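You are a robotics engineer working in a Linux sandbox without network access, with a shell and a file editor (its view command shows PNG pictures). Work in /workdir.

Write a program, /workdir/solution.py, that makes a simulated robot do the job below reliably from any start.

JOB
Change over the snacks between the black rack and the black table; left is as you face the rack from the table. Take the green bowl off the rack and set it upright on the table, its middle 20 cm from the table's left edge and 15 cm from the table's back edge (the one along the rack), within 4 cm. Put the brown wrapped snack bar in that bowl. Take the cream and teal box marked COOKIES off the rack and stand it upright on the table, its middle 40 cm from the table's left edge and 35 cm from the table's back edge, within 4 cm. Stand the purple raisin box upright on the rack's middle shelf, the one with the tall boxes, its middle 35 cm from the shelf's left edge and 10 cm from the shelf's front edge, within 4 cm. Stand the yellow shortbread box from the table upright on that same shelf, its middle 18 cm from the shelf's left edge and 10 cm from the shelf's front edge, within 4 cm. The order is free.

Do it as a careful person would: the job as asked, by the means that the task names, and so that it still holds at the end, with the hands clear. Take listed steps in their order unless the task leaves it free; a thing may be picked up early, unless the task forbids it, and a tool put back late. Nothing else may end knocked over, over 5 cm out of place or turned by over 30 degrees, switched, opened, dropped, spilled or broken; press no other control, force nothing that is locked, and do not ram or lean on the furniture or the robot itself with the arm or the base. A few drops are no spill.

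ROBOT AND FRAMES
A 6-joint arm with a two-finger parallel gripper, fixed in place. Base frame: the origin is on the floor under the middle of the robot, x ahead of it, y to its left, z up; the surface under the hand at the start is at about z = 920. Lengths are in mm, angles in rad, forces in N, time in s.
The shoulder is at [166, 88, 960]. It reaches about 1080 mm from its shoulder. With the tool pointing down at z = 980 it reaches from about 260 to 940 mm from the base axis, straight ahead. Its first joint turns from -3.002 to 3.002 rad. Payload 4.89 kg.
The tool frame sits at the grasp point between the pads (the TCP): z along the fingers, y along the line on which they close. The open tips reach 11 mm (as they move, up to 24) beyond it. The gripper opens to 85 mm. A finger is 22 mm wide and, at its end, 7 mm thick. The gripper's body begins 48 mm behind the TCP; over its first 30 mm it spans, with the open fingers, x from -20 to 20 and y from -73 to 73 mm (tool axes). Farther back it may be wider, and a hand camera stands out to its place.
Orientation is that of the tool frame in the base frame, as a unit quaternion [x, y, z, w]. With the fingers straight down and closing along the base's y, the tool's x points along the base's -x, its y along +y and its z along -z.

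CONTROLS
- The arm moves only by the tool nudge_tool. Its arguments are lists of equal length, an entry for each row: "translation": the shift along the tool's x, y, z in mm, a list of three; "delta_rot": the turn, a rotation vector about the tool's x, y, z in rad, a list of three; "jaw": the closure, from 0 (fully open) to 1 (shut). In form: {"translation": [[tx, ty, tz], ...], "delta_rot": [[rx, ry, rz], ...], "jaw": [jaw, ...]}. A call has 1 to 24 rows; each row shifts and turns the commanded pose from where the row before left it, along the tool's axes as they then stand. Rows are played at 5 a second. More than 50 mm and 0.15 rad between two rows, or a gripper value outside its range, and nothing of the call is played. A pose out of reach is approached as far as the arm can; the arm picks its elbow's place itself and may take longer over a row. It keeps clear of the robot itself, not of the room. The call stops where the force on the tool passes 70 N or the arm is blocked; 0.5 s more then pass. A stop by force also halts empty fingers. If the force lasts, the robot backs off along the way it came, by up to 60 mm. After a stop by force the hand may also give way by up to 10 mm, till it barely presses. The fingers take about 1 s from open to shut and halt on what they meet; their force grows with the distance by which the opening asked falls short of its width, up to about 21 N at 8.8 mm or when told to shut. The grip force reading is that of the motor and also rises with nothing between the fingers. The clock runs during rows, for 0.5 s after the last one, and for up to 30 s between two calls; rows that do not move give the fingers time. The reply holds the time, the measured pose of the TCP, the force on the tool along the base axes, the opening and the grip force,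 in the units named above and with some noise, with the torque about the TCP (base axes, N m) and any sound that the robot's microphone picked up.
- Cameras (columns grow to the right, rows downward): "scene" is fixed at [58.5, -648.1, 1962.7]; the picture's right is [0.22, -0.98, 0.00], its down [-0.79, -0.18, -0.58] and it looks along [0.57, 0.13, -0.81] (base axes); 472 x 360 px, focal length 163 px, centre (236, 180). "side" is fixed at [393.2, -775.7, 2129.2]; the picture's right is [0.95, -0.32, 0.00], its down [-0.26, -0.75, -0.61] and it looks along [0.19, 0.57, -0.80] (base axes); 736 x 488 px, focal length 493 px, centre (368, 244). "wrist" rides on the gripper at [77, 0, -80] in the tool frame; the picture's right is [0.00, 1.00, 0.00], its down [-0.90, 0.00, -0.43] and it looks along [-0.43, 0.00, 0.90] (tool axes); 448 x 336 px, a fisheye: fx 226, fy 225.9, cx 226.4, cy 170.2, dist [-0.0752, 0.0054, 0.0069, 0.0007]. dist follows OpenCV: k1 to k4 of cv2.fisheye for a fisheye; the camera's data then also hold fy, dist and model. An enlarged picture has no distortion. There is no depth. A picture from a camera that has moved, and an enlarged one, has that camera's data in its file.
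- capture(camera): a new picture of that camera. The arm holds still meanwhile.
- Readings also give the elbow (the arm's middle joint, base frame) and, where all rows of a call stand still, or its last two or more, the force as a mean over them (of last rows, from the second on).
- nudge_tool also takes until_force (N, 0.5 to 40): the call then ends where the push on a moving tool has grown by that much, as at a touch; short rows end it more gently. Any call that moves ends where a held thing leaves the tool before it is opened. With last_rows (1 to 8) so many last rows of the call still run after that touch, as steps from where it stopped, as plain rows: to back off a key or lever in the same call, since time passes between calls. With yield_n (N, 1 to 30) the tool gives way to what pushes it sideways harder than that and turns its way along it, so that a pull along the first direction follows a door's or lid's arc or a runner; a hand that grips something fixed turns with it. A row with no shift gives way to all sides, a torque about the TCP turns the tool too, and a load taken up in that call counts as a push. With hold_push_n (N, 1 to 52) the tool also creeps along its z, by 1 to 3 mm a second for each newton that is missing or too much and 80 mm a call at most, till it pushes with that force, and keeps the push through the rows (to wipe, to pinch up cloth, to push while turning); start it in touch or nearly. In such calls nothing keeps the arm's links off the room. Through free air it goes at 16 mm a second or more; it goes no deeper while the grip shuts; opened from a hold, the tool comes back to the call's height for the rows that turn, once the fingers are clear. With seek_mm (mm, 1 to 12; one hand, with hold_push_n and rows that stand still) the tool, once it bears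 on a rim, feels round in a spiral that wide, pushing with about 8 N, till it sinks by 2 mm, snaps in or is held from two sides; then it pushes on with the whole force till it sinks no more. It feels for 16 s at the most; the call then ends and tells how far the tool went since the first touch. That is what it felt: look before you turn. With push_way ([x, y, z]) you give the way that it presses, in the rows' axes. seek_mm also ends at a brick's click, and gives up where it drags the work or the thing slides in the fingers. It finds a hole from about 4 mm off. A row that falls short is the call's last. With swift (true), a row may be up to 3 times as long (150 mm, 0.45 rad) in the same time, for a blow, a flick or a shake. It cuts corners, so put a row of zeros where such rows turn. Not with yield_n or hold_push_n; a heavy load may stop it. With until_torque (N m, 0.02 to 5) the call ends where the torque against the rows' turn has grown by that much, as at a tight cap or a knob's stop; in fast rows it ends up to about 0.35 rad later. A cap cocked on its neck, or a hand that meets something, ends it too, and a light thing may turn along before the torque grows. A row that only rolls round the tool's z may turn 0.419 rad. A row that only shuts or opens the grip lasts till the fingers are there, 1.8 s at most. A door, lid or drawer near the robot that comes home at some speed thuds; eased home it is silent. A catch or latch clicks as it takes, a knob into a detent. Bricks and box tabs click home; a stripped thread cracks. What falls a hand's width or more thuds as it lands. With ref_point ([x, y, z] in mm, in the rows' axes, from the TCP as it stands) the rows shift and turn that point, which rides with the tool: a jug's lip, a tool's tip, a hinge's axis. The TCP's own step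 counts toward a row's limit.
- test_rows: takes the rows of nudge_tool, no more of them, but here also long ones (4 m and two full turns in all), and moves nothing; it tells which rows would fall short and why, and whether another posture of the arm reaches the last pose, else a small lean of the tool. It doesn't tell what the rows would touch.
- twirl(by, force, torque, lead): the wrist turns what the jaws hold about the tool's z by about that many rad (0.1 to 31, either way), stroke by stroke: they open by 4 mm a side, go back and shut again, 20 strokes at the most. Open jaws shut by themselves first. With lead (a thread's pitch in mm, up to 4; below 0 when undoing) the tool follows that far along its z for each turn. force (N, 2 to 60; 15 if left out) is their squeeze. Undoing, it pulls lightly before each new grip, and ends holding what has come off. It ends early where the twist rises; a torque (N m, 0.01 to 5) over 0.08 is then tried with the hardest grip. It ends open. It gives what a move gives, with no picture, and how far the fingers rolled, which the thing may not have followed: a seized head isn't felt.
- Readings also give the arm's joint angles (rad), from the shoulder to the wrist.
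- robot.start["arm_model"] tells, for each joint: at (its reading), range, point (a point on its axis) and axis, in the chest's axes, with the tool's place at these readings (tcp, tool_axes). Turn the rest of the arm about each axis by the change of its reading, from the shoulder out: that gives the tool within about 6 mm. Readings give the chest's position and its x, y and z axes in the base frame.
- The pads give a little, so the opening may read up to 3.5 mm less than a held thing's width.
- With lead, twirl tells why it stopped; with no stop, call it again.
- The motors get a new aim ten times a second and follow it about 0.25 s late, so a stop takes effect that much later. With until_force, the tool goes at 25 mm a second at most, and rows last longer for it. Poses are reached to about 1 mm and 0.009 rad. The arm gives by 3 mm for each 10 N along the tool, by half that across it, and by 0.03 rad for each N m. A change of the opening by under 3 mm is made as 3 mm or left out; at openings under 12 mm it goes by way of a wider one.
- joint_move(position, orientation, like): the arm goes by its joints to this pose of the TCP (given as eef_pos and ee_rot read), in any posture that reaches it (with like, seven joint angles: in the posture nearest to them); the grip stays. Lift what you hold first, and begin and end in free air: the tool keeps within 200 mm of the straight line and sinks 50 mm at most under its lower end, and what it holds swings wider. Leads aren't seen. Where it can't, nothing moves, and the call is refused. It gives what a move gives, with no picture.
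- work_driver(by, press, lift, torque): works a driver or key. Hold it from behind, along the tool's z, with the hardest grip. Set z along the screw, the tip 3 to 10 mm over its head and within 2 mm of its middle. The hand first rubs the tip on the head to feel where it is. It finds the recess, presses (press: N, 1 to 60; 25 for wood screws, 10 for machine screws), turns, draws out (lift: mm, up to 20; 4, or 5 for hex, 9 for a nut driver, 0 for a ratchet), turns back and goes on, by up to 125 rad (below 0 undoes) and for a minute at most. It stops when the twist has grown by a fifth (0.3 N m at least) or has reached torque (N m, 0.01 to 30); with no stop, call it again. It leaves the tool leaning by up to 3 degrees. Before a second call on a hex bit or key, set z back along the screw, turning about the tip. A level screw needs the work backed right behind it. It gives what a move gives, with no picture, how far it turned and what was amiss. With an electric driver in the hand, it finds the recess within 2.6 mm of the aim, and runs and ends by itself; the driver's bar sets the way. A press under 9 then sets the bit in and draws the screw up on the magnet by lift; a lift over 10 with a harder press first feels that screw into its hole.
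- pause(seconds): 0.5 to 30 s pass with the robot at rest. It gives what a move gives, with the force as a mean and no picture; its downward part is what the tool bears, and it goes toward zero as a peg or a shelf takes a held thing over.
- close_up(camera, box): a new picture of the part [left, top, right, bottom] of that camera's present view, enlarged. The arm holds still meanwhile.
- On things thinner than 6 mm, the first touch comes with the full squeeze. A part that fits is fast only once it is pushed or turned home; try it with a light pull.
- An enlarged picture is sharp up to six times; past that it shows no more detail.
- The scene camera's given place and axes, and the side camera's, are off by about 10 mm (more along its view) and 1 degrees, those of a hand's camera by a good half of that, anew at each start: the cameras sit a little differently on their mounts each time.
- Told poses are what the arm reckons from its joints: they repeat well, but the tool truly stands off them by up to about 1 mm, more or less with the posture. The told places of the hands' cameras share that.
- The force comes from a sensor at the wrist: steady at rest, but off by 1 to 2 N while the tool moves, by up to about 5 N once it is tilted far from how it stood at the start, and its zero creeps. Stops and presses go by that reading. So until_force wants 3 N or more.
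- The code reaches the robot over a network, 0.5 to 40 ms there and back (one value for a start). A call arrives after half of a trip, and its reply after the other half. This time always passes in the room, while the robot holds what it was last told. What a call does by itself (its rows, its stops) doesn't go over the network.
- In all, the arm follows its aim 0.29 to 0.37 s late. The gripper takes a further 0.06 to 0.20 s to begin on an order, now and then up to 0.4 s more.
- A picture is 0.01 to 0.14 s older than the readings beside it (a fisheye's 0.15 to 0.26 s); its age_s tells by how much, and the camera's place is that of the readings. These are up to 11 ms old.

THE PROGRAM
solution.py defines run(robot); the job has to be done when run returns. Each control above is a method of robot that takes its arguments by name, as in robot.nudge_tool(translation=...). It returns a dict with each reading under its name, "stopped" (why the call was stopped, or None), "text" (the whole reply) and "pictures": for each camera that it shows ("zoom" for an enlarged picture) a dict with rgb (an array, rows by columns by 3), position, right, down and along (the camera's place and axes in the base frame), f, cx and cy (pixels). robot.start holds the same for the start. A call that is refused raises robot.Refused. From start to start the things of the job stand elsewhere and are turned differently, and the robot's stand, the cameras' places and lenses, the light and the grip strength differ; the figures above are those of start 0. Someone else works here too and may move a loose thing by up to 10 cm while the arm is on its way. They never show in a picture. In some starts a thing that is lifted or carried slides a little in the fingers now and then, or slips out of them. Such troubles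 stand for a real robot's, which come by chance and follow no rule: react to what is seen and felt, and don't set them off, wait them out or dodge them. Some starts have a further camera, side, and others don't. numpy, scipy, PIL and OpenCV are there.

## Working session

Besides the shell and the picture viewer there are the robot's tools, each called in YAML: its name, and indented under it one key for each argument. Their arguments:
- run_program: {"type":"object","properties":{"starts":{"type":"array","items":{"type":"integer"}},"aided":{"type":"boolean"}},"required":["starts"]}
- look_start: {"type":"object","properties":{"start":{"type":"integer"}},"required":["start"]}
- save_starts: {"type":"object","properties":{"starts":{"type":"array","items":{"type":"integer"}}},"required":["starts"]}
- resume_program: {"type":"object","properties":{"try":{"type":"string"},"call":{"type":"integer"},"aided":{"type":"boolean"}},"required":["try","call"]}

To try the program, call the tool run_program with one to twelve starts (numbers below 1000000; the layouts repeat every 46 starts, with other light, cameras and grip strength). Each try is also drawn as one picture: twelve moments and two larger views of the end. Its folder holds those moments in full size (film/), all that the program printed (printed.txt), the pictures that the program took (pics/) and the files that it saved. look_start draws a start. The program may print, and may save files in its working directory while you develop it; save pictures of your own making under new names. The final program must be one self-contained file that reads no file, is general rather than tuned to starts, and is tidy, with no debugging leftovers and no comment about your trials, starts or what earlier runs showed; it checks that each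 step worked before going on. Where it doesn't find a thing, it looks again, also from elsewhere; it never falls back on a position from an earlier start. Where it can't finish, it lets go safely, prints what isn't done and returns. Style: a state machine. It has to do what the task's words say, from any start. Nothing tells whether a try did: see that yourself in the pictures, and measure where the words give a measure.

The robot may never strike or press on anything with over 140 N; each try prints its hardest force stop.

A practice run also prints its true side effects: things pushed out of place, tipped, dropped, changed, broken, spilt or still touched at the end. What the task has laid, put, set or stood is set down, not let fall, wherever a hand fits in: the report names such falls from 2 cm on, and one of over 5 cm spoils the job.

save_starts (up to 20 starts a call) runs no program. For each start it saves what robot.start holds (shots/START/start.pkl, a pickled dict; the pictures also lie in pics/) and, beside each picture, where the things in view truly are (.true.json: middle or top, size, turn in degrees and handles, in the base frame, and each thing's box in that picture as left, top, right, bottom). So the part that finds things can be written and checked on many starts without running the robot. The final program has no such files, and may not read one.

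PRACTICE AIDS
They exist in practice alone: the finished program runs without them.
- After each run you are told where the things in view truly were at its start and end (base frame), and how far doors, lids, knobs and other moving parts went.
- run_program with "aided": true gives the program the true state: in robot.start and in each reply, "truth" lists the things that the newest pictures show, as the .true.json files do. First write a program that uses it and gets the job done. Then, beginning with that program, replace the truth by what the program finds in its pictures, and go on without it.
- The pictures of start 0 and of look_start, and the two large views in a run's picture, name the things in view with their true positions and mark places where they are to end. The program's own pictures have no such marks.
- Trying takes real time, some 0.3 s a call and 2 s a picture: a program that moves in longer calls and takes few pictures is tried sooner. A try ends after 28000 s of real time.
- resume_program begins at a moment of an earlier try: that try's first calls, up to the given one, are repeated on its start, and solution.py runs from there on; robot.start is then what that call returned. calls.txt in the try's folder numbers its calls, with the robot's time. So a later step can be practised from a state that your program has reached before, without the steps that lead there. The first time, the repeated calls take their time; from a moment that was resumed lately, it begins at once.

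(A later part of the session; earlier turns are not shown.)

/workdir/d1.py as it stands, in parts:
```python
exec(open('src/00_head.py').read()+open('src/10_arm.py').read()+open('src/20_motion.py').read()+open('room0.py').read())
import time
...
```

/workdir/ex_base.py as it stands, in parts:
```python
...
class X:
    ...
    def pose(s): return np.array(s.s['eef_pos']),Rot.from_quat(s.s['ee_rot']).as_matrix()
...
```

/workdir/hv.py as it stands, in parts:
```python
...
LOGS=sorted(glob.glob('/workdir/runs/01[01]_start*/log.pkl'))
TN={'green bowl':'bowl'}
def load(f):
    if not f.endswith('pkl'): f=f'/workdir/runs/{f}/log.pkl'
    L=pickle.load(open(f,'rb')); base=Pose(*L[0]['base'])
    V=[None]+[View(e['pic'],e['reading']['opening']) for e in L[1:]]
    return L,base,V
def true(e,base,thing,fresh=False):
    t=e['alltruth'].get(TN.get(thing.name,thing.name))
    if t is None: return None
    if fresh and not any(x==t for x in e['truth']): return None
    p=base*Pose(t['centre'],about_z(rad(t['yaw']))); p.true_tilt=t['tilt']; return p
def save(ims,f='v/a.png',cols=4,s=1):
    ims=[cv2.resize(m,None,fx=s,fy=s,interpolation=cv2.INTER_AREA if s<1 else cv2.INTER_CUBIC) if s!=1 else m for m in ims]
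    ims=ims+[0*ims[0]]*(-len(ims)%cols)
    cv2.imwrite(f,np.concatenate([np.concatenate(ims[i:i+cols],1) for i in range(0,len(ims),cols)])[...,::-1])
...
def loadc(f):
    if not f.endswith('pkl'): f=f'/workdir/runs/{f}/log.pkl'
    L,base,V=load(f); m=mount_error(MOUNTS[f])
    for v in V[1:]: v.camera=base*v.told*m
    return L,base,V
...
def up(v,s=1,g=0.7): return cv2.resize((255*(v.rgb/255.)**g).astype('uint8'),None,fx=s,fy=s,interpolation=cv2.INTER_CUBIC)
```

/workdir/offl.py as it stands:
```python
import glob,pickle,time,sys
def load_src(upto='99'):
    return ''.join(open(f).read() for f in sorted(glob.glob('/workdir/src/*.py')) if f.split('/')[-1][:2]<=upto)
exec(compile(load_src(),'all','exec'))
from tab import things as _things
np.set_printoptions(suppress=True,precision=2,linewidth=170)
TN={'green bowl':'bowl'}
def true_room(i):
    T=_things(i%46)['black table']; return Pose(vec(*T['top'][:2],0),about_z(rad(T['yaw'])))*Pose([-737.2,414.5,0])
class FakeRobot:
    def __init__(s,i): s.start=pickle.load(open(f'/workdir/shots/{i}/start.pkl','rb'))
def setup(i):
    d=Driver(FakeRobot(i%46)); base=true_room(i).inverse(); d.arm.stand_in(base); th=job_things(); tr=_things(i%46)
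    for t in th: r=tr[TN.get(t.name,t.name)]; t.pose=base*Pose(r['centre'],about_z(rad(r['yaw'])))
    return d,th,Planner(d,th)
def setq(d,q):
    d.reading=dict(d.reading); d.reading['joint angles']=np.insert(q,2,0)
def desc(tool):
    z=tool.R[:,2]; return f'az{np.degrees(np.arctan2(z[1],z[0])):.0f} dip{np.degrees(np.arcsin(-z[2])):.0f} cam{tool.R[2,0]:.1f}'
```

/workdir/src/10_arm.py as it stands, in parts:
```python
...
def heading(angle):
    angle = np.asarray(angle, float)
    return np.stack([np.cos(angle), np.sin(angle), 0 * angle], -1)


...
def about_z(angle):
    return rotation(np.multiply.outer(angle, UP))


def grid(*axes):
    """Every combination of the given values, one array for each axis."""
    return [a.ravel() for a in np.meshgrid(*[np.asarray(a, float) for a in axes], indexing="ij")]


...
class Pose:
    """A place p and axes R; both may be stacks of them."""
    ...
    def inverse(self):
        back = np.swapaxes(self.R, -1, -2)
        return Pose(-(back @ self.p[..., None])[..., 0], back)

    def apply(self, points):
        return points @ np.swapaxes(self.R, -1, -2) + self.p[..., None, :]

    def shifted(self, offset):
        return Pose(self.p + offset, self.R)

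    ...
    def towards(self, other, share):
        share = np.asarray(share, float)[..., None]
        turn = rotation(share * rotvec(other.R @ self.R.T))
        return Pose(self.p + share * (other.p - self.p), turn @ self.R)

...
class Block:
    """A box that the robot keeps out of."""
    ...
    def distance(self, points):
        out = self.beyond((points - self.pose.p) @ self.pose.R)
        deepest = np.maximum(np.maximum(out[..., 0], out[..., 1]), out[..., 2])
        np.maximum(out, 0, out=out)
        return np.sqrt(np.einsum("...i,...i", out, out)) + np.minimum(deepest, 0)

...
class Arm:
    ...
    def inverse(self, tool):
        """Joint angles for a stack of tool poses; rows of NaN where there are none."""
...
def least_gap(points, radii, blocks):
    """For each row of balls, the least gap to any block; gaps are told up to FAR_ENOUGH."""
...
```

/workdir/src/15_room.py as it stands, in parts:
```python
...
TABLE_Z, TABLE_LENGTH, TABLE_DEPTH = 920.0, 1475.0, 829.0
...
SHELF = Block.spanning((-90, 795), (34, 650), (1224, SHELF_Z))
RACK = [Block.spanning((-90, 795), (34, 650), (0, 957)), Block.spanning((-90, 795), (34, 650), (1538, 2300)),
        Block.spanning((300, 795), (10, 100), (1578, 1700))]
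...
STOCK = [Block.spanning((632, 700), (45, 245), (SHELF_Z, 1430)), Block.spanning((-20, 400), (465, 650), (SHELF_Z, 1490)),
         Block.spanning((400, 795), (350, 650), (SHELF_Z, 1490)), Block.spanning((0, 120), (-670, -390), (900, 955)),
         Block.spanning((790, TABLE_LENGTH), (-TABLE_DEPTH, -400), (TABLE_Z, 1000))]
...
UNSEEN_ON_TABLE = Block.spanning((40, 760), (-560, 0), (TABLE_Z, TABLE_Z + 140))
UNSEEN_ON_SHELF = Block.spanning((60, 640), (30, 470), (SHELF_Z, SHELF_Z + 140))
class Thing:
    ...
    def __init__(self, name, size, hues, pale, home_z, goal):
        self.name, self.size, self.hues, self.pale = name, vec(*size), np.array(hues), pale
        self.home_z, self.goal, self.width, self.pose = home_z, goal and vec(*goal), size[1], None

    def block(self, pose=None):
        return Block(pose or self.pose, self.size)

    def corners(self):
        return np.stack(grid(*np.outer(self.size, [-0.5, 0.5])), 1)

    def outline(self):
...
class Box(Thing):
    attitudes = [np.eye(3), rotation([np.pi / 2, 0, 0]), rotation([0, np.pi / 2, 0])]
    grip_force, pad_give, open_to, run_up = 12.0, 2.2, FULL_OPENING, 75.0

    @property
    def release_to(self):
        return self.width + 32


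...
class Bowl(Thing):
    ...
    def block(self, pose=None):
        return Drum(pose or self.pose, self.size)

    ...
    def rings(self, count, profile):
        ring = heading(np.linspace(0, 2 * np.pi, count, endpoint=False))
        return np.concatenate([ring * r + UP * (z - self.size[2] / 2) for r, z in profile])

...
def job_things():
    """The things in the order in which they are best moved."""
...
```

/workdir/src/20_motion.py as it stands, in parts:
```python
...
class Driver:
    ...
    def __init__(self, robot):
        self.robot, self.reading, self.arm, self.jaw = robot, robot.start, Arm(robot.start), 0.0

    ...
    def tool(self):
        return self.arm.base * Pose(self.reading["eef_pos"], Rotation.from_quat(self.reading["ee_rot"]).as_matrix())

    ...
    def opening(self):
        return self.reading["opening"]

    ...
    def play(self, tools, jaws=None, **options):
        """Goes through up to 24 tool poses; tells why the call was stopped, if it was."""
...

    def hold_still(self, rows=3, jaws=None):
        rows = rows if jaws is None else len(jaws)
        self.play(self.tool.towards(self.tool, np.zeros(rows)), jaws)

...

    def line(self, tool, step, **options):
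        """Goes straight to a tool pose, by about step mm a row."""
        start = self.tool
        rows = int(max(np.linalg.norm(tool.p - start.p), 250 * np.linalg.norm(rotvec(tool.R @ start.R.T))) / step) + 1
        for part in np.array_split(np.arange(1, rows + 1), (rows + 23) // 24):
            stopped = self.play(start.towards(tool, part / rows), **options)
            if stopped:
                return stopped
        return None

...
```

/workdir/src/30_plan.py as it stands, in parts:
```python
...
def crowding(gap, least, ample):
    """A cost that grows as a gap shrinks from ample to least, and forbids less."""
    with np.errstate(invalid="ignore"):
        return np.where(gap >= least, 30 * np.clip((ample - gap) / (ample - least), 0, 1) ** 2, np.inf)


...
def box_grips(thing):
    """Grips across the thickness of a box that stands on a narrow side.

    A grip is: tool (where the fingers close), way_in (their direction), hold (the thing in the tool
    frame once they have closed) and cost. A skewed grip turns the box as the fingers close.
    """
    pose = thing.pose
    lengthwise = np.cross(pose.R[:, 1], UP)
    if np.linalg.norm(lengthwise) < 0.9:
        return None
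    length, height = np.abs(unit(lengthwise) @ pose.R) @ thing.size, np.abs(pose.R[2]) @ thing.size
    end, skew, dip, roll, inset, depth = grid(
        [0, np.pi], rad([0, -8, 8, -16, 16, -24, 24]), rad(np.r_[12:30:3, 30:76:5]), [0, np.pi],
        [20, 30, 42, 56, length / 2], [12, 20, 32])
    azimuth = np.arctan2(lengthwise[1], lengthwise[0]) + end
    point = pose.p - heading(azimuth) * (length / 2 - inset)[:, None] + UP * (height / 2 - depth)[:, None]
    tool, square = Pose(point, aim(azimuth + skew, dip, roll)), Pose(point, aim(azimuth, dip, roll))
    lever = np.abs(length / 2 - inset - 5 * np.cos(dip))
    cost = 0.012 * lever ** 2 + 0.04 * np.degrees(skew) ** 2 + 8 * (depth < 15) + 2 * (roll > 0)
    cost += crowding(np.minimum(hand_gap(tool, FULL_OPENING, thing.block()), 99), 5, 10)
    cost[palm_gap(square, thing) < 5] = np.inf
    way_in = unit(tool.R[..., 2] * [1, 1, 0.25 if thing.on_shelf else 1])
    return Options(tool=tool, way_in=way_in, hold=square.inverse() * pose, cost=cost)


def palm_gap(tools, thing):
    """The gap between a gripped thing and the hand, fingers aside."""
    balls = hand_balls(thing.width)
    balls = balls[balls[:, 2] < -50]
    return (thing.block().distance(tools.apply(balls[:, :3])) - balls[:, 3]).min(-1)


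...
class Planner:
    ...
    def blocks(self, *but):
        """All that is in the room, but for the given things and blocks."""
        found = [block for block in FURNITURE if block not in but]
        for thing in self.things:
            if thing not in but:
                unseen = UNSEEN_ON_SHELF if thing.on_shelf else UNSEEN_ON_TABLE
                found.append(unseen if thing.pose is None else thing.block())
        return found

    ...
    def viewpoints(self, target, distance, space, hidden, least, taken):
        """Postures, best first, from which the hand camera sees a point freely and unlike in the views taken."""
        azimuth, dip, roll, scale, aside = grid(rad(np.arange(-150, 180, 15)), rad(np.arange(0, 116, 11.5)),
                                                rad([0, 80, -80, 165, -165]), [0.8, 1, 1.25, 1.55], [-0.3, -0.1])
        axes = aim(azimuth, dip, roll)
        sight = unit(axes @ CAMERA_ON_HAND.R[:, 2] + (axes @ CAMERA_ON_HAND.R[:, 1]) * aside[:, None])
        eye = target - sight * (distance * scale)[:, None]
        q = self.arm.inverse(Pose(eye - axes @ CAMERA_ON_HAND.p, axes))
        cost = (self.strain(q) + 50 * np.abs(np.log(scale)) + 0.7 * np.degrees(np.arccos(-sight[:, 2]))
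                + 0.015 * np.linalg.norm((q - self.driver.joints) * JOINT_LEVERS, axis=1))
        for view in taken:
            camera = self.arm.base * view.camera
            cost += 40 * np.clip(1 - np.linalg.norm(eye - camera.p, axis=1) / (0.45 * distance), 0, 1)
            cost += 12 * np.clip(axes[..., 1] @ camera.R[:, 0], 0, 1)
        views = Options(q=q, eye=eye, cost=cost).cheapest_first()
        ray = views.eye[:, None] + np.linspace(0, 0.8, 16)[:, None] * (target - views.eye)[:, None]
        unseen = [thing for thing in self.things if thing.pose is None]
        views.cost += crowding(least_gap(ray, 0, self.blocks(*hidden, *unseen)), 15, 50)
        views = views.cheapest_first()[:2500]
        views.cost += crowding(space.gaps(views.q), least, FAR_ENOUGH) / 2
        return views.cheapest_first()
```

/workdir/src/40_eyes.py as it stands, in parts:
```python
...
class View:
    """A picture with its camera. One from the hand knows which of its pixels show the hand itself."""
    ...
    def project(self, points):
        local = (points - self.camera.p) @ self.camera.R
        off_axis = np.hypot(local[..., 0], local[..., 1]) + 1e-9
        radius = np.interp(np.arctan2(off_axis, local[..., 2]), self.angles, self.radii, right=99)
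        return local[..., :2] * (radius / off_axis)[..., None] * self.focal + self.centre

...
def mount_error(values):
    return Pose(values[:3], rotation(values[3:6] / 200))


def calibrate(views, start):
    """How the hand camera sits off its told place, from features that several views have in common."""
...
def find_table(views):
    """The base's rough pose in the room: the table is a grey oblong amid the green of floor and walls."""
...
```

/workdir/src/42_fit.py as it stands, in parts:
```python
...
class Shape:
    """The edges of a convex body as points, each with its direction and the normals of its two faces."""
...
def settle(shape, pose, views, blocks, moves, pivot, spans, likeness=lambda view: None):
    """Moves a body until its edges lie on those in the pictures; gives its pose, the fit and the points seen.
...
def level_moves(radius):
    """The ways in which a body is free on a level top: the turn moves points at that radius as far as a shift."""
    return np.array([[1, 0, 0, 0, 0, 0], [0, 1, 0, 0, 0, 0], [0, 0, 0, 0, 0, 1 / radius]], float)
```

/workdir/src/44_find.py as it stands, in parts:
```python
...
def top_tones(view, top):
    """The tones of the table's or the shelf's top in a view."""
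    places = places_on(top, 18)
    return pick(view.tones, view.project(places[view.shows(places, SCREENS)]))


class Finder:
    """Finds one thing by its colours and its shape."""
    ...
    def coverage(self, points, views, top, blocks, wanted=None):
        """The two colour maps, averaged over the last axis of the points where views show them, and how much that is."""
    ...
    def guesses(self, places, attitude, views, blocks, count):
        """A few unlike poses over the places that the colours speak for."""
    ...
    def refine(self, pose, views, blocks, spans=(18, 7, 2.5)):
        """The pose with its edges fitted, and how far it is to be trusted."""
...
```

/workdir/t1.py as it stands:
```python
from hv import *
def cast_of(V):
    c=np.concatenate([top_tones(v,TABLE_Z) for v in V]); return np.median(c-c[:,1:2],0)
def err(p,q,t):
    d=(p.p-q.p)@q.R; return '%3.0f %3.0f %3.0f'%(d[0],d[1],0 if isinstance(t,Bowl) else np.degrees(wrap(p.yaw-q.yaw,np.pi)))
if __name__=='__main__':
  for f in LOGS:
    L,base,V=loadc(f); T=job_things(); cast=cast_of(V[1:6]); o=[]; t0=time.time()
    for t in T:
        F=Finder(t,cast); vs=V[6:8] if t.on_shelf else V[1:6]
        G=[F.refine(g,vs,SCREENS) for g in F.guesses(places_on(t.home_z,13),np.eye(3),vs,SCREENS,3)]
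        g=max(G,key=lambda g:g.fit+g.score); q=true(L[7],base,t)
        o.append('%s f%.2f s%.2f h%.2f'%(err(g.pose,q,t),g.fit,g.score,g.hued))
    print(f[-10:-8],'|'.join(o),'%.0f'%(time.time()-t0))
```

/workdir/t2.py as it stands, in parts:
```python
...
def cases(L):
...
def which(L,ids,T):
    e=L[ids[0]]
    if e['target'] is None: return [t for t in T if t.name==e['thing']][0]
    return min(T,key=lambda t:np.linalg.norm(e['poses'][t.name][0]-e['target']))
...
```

```bash
cd /workdir && cat > t7.py <<'EOF'
from t1 import *
ims=[]
for f in LOGS:
    L,base,V=loadc(f); T=job_things(); cast=cast_of(V[1:6]); bowl,bar=T[0],T[4]
    bp=true(L[-1],base,bowl); rp=true(L[-1],base,bar); t=L[-1]['alltruth']['snack bar']
    floor=bp.apply(bowl.rings(24,[(10,25),(24,25),(38,28)]))
    F=Finder(bar,cast); G=Finder(bowl,cast)
    w,_=F.coverage(lambda v:floor,V[-2:],TABLE_Z,SCREENS); g,_=G.coverage(lambda v:floor,V[-2:],TABLE_Z,SCREENS)
    i=[i for i in range(8,len(L)-1) if L[i]['caller'][0]=='look_at' and L[i]['state']=='release' and L[i]['thing']=='green bowl'][0]
    fl0=true(L[i],base,bowl).apply(bowl.rings(24,[(10,25),(24,25),(38,28)]))
    w0,_=F.coverage(lambda v:fl0,V[i:i+2],TABLE_Z,SCREENS); g0,_=G.coverage(lambda v:fl0,V[i:i+2],TABLE_Z,SCREENS)
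    r=G.refine(bp.shifted([4,4,0]),V[-2:],SCREENS)
    print(f[-19:-8],(rp.p-bp.p).round(),t['tilt'],t['foot_top_z'],'full %.2f %.2f green %.2f | empty %.2f %.2f green %.2f'%(*w,g[0],*w0,g0[0]),'bowl fit %.2f %.2f'%(r.fit,r.score),(r.pose.p-bp.p))
    c=V[-1].project(bp.p[None])[0].astype(int); im=np.pad(up(V[-1]),((80,80),(80,80),(0,0))); ims.append(im[c[1]:c[1]+160,c[0]:c[0]+160])
save(ims,cols=7,s=1.2)
EOF
python t7.py
```

```text
/010_start0 [-9. -5. 13.] 14 [933.0, 984.0] full 0.43 0.45 green 0.14 | empty 0.00 0.02 green 0.69 bowl fit 1.05 0.46 [5.5 2.5 0. ]
/010_start1 [-9. -5. 14.] 14 [933.0, 984.0] full 0.46 0.47 green 0.21 | empty 0.00 0.01 green 0.68 bowl fit 1.11 0.44 [5.5 1.  0. ]
011_start13 [-9. -2. 13.] 14 [932.0, 984.0] full 0.44 0.45 green 0.24 | empty 0.00 0.02 green 0.84 bowl fit 1.13 0.52 [1.9 0.7 0. ]
011_start17 [-11.  -1.  13.] 14 [932.0, 984.0] full 0.42 0.43 green 0.20 | empty 0.00 0.02 green 0.83 bowl fit 1.09 0.41 [1.  0.7 0. ]
/011_start2 [-6. -8. 13.] 14 [933.0, 984.0] full 0.45 0.46 green 0.17 | empty 0.00 0.01 green 0.73 bowl fit 1.10 0.46 [3.1 2.8 0. ]
011_start26 [-8. -6. 13.] 14 [932.0, 984.0] full 0.43 0.44 green 0.17 | empty 0.00 0.01 green 0.69 bowl fit 1.09 0.39 [-2.   2.5  0. ]
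011_start27 [-10.   0.  14.] 13 [934.0, 984.0] full 0.46 0.47 green 0.21 | empty 0.00 0.02 green 0.85 bowl fit 1.10 0.46 [2.5 1.  0. ]
011_start35 [-9. -4. 13.] 14 [933.0, 984.0] full 0.43 0.44 green 0.17 | empty 0.00 0.01 green 0.62 bowl fit 1.12 0.48 [1.9 3.7 0. ]
011_start36 [-10.  -4.  13.] 14 [932.0, 984.0] full 0.43 0.44 green 0.18 | empty 0.00 0.02 green 0.86 bowl fit 1.13 0.46 [2.5 1.  0. ]
/011_start4 [ 0. 11. 13.] 15 [932.0, 984.0] full 0.40 0.42 green 0.17 | empty 0.00 0.01 green 0.88 bowl fit 1.15 0.37 [-0.8  1.9  0. ]
011_start43 [-6. -8. 13.] 14 [933.0, 984.0] full 0.45 0.45 green 0.23 | empty 0.00 0.02 green 0.84 bowl fit 1.13 0.46 [1. 1. 0.]
011_start45 [-10.  -5.  13.] 14 [932.0, 984.0] full 0.40 0.42 green 0.24 | empty 0.00 0.02 green 0.70 bowl fit 1.14 0.49 [1. 1. 0.]
/011_start7 [-9. -4. 14.] 14 [933.0, 984.0] full 0.45 0.45 green 0.22 | empty 0.00 0.02 green 0.86 bowl fit 1.16 0.43 [2.5 1.  0. ]
/011_start9 [-9. -4. 13.] 14 [933.0, 984.0] full 0.42 0.44 green 0.21 | empty 0.00 0.01 green 0.72 bowl fit 1.11 0.48 [ 2.2 -1.2  0. ]
```

View /workdir/v/a.png

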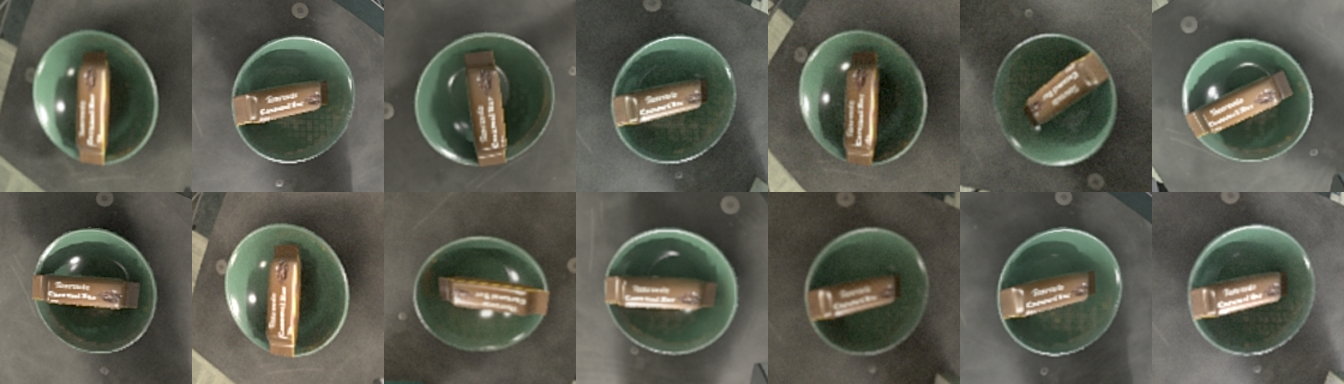

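```bash
cd /workdir && cp -r src src_ctx3 && python - <<'EOF'
import re
def sub(f,a,b):
    s=open(f).read(); assert s.count(a)==1,(f,a,s.count(a)); open(f,'w').write(s.replace(a,b))
def between(f,a,b,new):
    s=open(f).read(); i=s.index(a); j=s.index(b,i); open(f,'w').write(s[:i]+new+s[j:])

f='src/20_motion.py'
between(f,'    def hold_still(','    def line(','''    def rest(self):
        """Lets the arm and its readings settle."""
        self.reading = self.robot.pause(seconds=0.5)

    def set_opening(self, opening, rows=1):
        """Moves the fingers, gently if there are several rows for it."""
        jaw = float(np.clip(1 - opening / FULL_OPENING, 0, 1))
        for _ in range(3):
            ramp = np.linspace(np.clip(1 - self.opening / FULL_OPENING, 0, 1), jaw, rows + 1)[1:]
            if not self.play(self.tool.towards(self.tool, np.zeros(rows + 2)), [*ramp, jaw, jaw]):
                break

    def gauge_grip(self):
        """Learns how far the fingers give for each newton, from the force with which they shut on nothing."""
        self.set_opening(0)
        self.give = 5.7 / np.clip(self.grip, 12, 60) + 0.1
        self.set_opening(FULL_OPENING)

    def squeeze(self, touch, force):
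        """Shuts the fingers with a given force on a thing that they touch at a given opening."""
        for _ in range(3):
            asked = touch - force * self.give
            self.set_opening(touch + 4.5)
            self.set_opening(asked)
            if abs(self.grip - force) < 0.35 * force or self.grip < 1.5:
                break
            touch = asked + self.grip * self.give

''')
sub(f,"self.robot, self.reading, self.arm, self.jaw = robot, robot.start, Arm(robot.start), 0.0","self.robot, self.reading, self.arm = robot, robot.start, Arm(robot.start)\n        self.jaw, self.give = 0.0, None")

f='src/30_plan.py'
sub(f,"    cost[palm_gap(square, thing) < 5] = np.inf\n","    knuckles = square.apply(vec(0, 0, -28) + np.outer([-11, 11], [1, 0, 0]))\n    cost[(palm_gap(square, thing) < 5) | (thing.block().distance(knuckles).min(1) < 0)] = np.inf\n")
sub(f,"[20, 30, 42, 56, length / 2], [12, 20, 32])","[18, 25, 32, 42, 56, length / 2], [12, 18, 26])")
sub(f,"            camera = self.arm.base * view.camera\n","")
sub(f,"eye - camera.p","eye - view.camera.p")
sub(f,"@ camera.R[:, 0]","@ view.camera.R[:, 0]")
sub(f,"""                unseen = UNSEEN_ON_SHELF if thing.on_shelf else UNSEEN_ON_TABLE
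                found.append(unseen if thing.pose is None else thing.block())
""","""                found.append(thing.whereabouts())
""")
sub(f,"""        unseen = [thing for thing in self.things if thing.pose is None]
        views.cost += crowding(least_gap(ray, 0, self.blocks(*hidden, *unseen)), 15, 50)""","""        unsure = [thing for thing in self.things if thing.pose is None or thing.doubt]
        views.cost += crowding(least_gap(ray, 0, self.blocks(*hidden, *unsure)), 15, 50)""")

f='src/15_room.py'
sub(f,"""        self.home_z, self.goal, self.width, self.pose = home_z, goal and vec(*goal), size[1], None
""","""        self.home_z, self.goal, self.width = home_z, goal and vec(*goal), size[1]
        self.pose, self.doubt = None, 0.0
""")
sub(f,"""    def corners(self):
        return np.stack(grid(*np.outer(self.size, [-0.5, 0.5])), 1)
""","""    def whereabouts(self):
        \"\"\"A block that holds the thing, wherever it may be.\"\"\"
        if self.pose is None:
            return UNSEEN_ON_SHELF if self.on_shelf else UNSEEN_ON_TABLE
        if self.doubt:
            return Block(Pose(self.pose.p, about_z(self.pose.yaw)), self.size + vec(2, 2, 0) * self.doubt)
        return self.block()

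    def corners(self):
        return np.stack(grid(*np.outer(self.size, [-0.5, 0.5])), 1)
""")
EOF
cat > p1b.sh <<'EOF'
python p1.py 'range(0,46,2)' > p1a.txt & python p1.py 'range(1,46,2)' > p1b.txt; wait
EOF
sed -i 's/s+=f. \[{t.name\[:5\]}{tag} {p.grip.cost:.0f}+{p.place.cost:.0f}.+/s+=f" [{t.name[:3]}{tag} {p.grip.cost:.0f}+{p.place.cost:.0f}"+/' p1.py
time OMP_NUM_THREADS=1 sh p1b.sh; cat p1a.txt p1b.txt | sort -n | sed 's/ [0-9]*s\]/]/g; s/\[gre[^]]*\]//; s/\[sna[^]]*\]//' | cut -c1-170
```

```text
0:  [cooPARK 34+20 sk8 d18] [coo 16+4 sk8 d45] [sho 8+8 sk0 d45] [rai 4+7 sk0 d21]  16s
1:  [cooPINCH 45+26 sk-38 d20] [coo 16+4 sk8 d45] [sho 8+7 sk0 d45] [rai 7+6 sk0 d30]  5s
2:  [coo 32+7 sk0 d21] [sho 18+42 sk-16 d50] [rai 4+5 sk0 d21]  5s
3:  [coo 32+5 sk0 d24] [sho 8+8 sk0 d45] [rai 5+5 sk0 d24]  4s
4:  [cooPINCH 63+24 sk-48 d12] [coo 16+4 sk8 d45] [sho 8+8 sk0 d45] [rai 5+6 sk0 d27]  6s
5:  [coo 32+5 sk0 d21] [sho 11+8 sk-8 d45] [rai 4+6 sk0 d12]  3s
6:  [coo 32+6 sk0 d24] [sho 11+8 sk-8 d45] [rai 5+6 sk-0 d30]  3s
7:  [coo 32+6 sk0 d24] [sho 8+8 sk0 d45] [rai 5+6 sk0 d27]  3s
8:  [coo 32+7 sk0 d24] [sho 10+7 sk0 d45] [rai 4+6 sk0 d18]  3s
9:  [coo 70+5 sk24 d21] [sho 8+9 sk0 d45] [rai 28+6 sk24 d27]  5s
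10:  [cooki NO] [sho 8+8 sk0 d45] [cooki NO] [rai 4+6 sk0 d18] [cooki NO]  [cooki NO] STUCK 3s
11:  [coo 32+4 sk0 d24] [sho 8+8 sk0 d45] [rai 5+5 sk0 d27]  4s
12:  [cooPINCH 34+24 sk-28 d18] [coo 16+4 sk8 d45] [sho 8+8 sk0 d45] [rai 4+5 sk0 d12]  5s
13:  [coo 38+7 sk-8 d12] [sho 30+41 sk16 d50] [rai 4+6 sk0 d21]  3s
14:  [coo 32+6 sk0 d21] [sho 8+8 sk0 d45] [rai 5+5 sk0 d27]  6s
15:  [coo 39+5 sk-8 d18] [sho 8+8 sk0 d45] [rai 5+6 sk0 d24]  3s
16:  [cooPINCH 30+30 sk-22 d15] [coo 16+4 sk8 d45] [sho 12+8 sk8 d45] [rai 5+6 sk0 d30]  4s
17:  [cooPINCH 45+30 sk-37 d18] [coo 16+4 sk8 d45] [sho 8+8 sk0 d45] [rai 4+5 sk0 d18]  3s
18:  [cooPINCH 64+31 sk48 d22] [coo 16+4 sk8 d45] [sho 8+8 sk0 d45] [rai 4+6 sk0 d21]  4s
19:  [coo 32+5 sk0 d24] [sho 10+8 sk0 d45] [rai 5+5 sk0 d24]  4s
20:  [coo 12+5 sk0 d45] [sho 8+10 sk0 d45] [rai 12+19 sk-8 d35]  4s
21:  [cooPINCH 36+24 sk-30 d18] [coo 16+4 sk8 d45] [sho 8+8 sk0 d45] [rai 15+6 sk16 d27]  6s
22:  [cooPINCH 37+18 sk-33 d22] [coo 16+5 sk8 d45] [sho 8+9 sk0 d45] [rai 5+5 sk0 d24]  5s
23:  [coo 34+4 sk8 d24] [sho 8+8 sk0 d45] [rai 4+6 sk0 d18]  3s
24:  [coo 32+6 sk0 d24] [sho 8+7 sk-0 d45] [rai 4+6 sk0 d21]  3s
25:  [coo 33+8 sk0 d21] [sho 8+9 sk0 d45] [rai 5+5 sk-0 d27]  6s
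26:  [coo 32+6 sk0 d24] [sho 8+9 sk0 d45] [rai 4+5 sk0 d18]  4s
27:  [cooki NO] [sho 8+8 sk0 d45] [cooPINCH 83+25 sk-52 d12] [coo 16+4 sk8 d45] [rai 8+6 sk8 d30]  14s
28:  [coo 32+6 sk0 d21] [sho 8+7 sk0 d45] [rai 4+8 sk0 d21]  3s
29:  [coo 32+8 sk0 d21] [sho 8+7 sk0 d45] [rai 5+5 sk0 d24]  5s
30:  [coo 42+6 sk-16 d18] [sho 8+8 sk0 d45] [rai 5+5 sk0 d24]  3s
31:  [coo 32+5 sk0 d24] [sho 8+8 sk0 d45] [rai 4+6 sk0 d18]  4s
32:  [coo 32+7 sk0 d21] [sho 8+9 sk0 d45] [rai 5+5 sk0 d24]  6s
33:  [coo 32+5 sk0 d24] [sho 8+8 sk0 d45] [rai 4+7 sk0 d12]  4s
34:  [coo 32+5 sk0 d24] [sho 8+8 sk0 d45] [rai 4+6 sk0 d12]  4s
35:  [coo 58+7 sk-24 d12] [sho 11+8 sk-8 d45] [rai 15+5 sk-16 d18]  4s
36:  [cooPINCH 89+32 sk-55 d12] [coo 17+4 sk8 d45] [sho 8+8 sk0 d45] [rai 4+7 sk0 d21]  4s
37:  [coo 59+9 sk24 d18] [sho 11+41 sk-8 d50] [rai 5+5 sk0 d24]  4s
38:  [coo 32+6 sk0 d18] [sho 8+8 sk0 d45] [rai 4+6 sk0 d21]  3s
39:  [cooPINCH 42+27 sk-35 d15] [coo 16+4 sk8 d45] [sho 8+8 sk0 d45] [rai 5+5 sk0 d24]  4s
40:  [coo 32+5 sk0 d24] [sho 8+8 sk0 d45] [rai 15+6 sk16 d27]  6s
41:  [coo 32+5 sk0 d27] [sho 8+8 sk0 d45] [rai 5+5 sk0 d27]  4s
42:  [cooPINCH 37+18 sk-33 d22] [coo 16+5 sk8 d45] [sho 8+8 sk0 d45] [rai 5+5 sk-0 d27]  5s
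43:  [cooPINCH 43+20 sk-38 d20] [coo 16+4 sk8 d45] [sho 8+8 sk0 d45] [rai 5+5 sk-0 d30]  5s
44:  [coo 34+6 sk-8 d18] [sho 8+9 sk0 d45] [rai 4+7 sk0 d21]  4s
45:  [coo 32+6 sk0 d21] [sho 8+8 sk0 d45] [rai 5+5 sk0 d27]  3s
real	1m49.467s
user	3m29.264s
sys	0m2.020s
```

```bash
cd /workdir && cat > t8.py <<'EOF'
from hv import *
from collections import defaultdict
W=defaultdict(list)
for f in LOGS:
    L=pickle.load(open(f,'rb'))
    for i in range(2,len(L)-2):
        if L[i]['state']=='take' and L[i+1]['state']=='carry' and L[i+2]['state']=='set_down':
            h=L[i+2]['hold']; t=L[i+2]['alltruth'][TN.get(L[i]['thing'],L[i]['thing'])]
            lever=(np.array(h[0])@np.array(h[1]))
            W[L[i]['thing']].append((L[i-1]['reading']['wrist_force'][2]-L[i+1]['reading']['wrist_force'][2],abs(lever[0]),L[i+2]['reading']['grasp_force'],t['tilt']))
for k,w in W.items():
    w=np.array(w); print(k,'weight',np.median(w[:,0]).round(2))
    if 'box' in k: print('  ',' '.join('%.0f/%.0f/%.0f'%tuple(x[1:]) for x in w))
EOF
python t8.py
```

```text
green bowl weight 1.7
shortbread box weight 2.2
   1/18/0 1/19/0 0/13/0 1/16/0 4/17/1 2/15/0 1/18/0 1/18/1 1/18/0 1/14/3 0/14/0 1/16/0 3/20/0 1/17/0
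raisin box weight 3.15
   19/14/1 18/18/0 20/17/0 19/14/0 19/16/0 19/15/0 21/19/0 25/13/1 19/18/0 20/20/1 19/14/0 19/10/3 19/12/0 27/16/0
snack bar weight 1.1
cookie box weight 2.65
   63/20/0 26/18/0 1/20/1 62/15/0 24/15/0 53/18/0 52/15/0 83/8/4 24/19/1 57/12/0 91/7/5 26/18/0 78/18/0 66/15/0 24/15/1 52/16/0 39/23/0 69/14/0
```

```bash
cd /workdir && sed -i 's/cost = 0.012 \* lever \*\* 2/cost = 0.008 * lever ** 2/' src/30_plan.py && sed -i 's/grip_force, pad_give, open_to, run_up = 12.0/grip_force, pad_give, open_to, run_up = 13.0/' src/15_room.py && cat > src/46_sight.py <<'EOF'


class Eyes:
    """Keeps the hand camera's views, and reads the furniture and the things from them."""
    TABLE_TOP = Shape(np.stack(grid((0, TABLE_LENGTH), (-TABLE_DEPTH, 0), (TABLE_Z - 1, TABLE_Z)), 1), 14)
    VIEWS_TO_TUNE = 17

    def __init__(self, driver, things):
        self.driver, self.arm, self.things = driver, driver.arm, things
        pictures = driver.reading["pictures"]
        self.overview, self.first_views = View(pictures["scene"]), [View(pictures["wrist"], driver.opening)]
        self.last_views, self.mount, self.cast = [], np.zeros(6), None

    def snap(self):
        self.driver.rest()
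        view = View(self.driver.robot.capture(camera="wrist")["pictures"]["wrist"], self.driver.opening)
        view.camera = self.arm.base * view.told * mount_error(self.mount)
        self.last_views = self.last_views[-3:] + [view]
        if len(self.first_views) < self.VIEWS_TO_TUNE:
            self.first_views.append(view)
        return view

    def stand_in(self, base):
        self.arm.stand_in(base)
        for view in self.first_views + self.last_views:
            view.camera = base * view.told * mount_error(self.mount)

    def guess_room(self):
        self.stand_in(Pose(np.zeros(3)))
        self.stand_in(find_table([self.overview] + self.first_views))

    def tune(self, spans):
        """Works out the camera's mount, the table's place and the colour cast anew; tells how well the table fits."""
        self.mount = calibrate(self.first_views, self.mount)
        self.stand_in(self.arm.base)
        error, fit, _ = settle(self.TABLE_TOP, Pose(np.zeros(3)), self.first_views, [SHELF] + RACK[1:] + STOCK[3:],
                               level_moves(700), vec(300, -400, TABLE_Z), spans)
        self.stand_in(error.inverse() * self.arm.base)
        tones = np.concatenate([top_tones(view, TABLE_Z) for view in self.first_views])
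        self.cast = np.median(tones - tones[:, 1:2], 0)
        return fit

    def others(self, thing):
        """The blocks of the other things whose places are known, and which this one cannot share a place with."""
        return [other.block() for other in self.things
                if other is not thing and other.pose is not None and not other.doubt and other is not thing.content]

    def search(self, thing, views, places):
        """The best match for a thing over the places, with its merit; None if nothing there is like it."""
        finder, others, matches = Finder(thing, self.cast), self.others(thing), []
        for attitude in thing.attitudes:
            poses = finder.guesses(places, attitude, views, SCREENS + others, 4)
            if thing.pose is not None and abs(thing.pose.R[2] @ attitude[2]) > 0.8:
                poses.append(thing.resting(thing.pose))
            for pose in poses:
                match = finder.refine(pose, views, SCREENS + others)
                if least_gap(match.pose.apply(finder.inside)[None], 0, others + STOCK)[0] > -4:
                    matches.append(match)
            best = max(matches, key=lambda match: match.merit, default=None)
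            if best is not None and best.merit > SURE_MERIT:
                break
        return best if best is not None and best.merit > LEAST_MERIT else None

    def edge_fit(self, thing, views):
        """How well a thing's edges still lie where they were, and how well they would lie somewhere near."""
        finder, blocks = Finder(thing, self.cast), SCREENS + self.others(thing)
        moves = level_moves(thing.size[0] / 2)
        _, fit, count = settle(finder.fine, thing.pose, views, blocks, moves, thing.pose.p, (5, 2))
        return fit if count > 30 else None

    def holds(self, bowl, bar, views):
        """Whether the bowl shows the bar's colours within."""
        inside = bowl.pose.apply(bowl.rings(24, [(10, 25), (24, 25), (38, 28)]))
        return Finder(bar, self.cast).coverage(lambda view: inside, views, bowl.top, SCREENS)[0][0] > 0.15
EOF
echo
```

```text
(no output)
```

```bash
cd /workdir && cat > t9.py <<'EOF'
from t1 import *
from t2 import which,cases
rng=np.random.default_rng(0)
def stats(t,pose,v,blocks):
    shape=Shape(t.corners(),7); moves=level_moves(t.size[0]/2)
    def fit(shift,moves,spans):
        p=pose.shifted(shift); return settle(shape,p,[v],blocks,moves,p.p,spans)
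    own=fit(0,moves,(5,2))
    x,y=grid(*[np.arange(-96,97,24)]*2); sh=np.stack([x,y,0*x],1); sh=sh[np.hypot(x,y)<112]
    R=[fit(s,moves[:2],(14,)) for s in sh]; R=sorted([r for r in R if r[2]>40],key=lambda r:-r[1])[:5]
    R=[settle(shape,r[0],[v],blocks,moves,r[0].p,(5,2)) for r in R]
    R=[r for r in R if r[2]>40 and np.linalg.norm(r[0].p-pose.p)>16]
    b=max(R,key=lambda r:r[1],default=(pose,0,0))
    return own[1],own[2],b[1],b[2],np.linalg.norm(b[0].p-pose.p)
def job(f):
    L,base,V=loadc(f); T=job_things(); out=[]
    for kind,ids in cases(L):
        if kind!='pre': continue
        t=which(L,ids,T); q=true(L[ids[-1]],base,t); v=V[ids[0]]
        blocks=SCREENS+[o.block(true(L[ids[-1]],base,o)) for o in T if o is not t]
        old=Pose(*L[ids[0]]['poses'][t.name])
        if np.linalg.norm(old.p-q.p)>10: out.append((t.name,-1,stats(t,old,v,blocks),f[-19:-8],ids[0])); continue
        out.append((t.name,0,stats(t,Pose(q.p+[*rng.normal(0,2.5,2),0],about_z(q.yaw+rng.normal(0,.02))),v,blocks),f[-19:-8],ids[0]))
        for k in range(3): d=rng.uniform(25,100); out.append((t.name,d,stats(t,Pose(q.p+d*heading(rng.uniform(0,7)),about_z(q.yaw+rng.normal(0,.02))),v,blocks),f[-19:-8],ids[0]))
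    return out
if __name__=='__main__':
    from multiprocessing import Pool
    t0=time.time(); R=sum(Pool(2).map(job,LOGS),[]); np.set_printoptions(precision=2); pickle.dump(R,open('t9.pkl','wb')); print('each',(time.time()-t0)*2/len(R))
    for n in [t.name for t in job_things()]:
        a=np.array([r[2] for r in R if r[0]==n and r[1]==0]); b=np.array([r[2] for r in R if r[0]==n and r[1]!=0])
        print(n[:5],'right own',np.sort(a[:,0])[:3],'count',a[:,1].min(),'own-rival',np.sort(a[:,0]-a[:,2])[:4],'| wrong own',np.sort(b[:,0])[-3:],'own-rival',np.sort(b[:,0]-b[:,2])[-4:])
    print([(r[0][:3],np.round(r[2],2)) for r in R if r[1]==-1])
EOF
python t9.py
```

```text
each 0.5048674035145237
green right own [0.82 0.82 0.83] count 79.0 own-rival [0.14 0.16 0.16 0.16] | wrong own [0.6  0.61 0.62] own-rival [-0.26 -0.25 -0.25 -0.22]
cooki right own [0.74 0.75 0.8 ] count 46.0 own-rival [-0.01  0.01  0.07  0.09] | wrong own [0.68 0.69 0.72] own-rival [-0.19 -0.19 -0.17 -0.1 ]
short right own [0.68 0.87 0.88] count 54.0 own-rival [0.1  0.18 0.18 0.18] | wrong own [0.6  0.62 0.64] own-rival [-0.3  -0.29 -0.28 -0.25]
raisi right own [0.81 0.81 0.84] count 48.0 own-rival [-0.04 -0.01 -0.01 -0.  ] | wrong own [0.71 0.75 0.79] own-rival [-0.16 -0.15 -0.13 -0.12]
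snack right own [0.78 0.81 0.82] count 46.0 own-rival [0.01 0.04 0.05 0.06] | wrong own [0.67 0.67 0.72] own-rival [-0.16 -0.15 -0.15 -0.14]
[('gre', array([  0.41,  85.  ,   0.84, 103.  ,  95.41])), ('sho', array([ 0.55, 82.  ,  0.9 , 82.  , 74.34])), ('gre', array([ 0.4 , 78.  ,  0.81, 64.  , 66.47]))]
```

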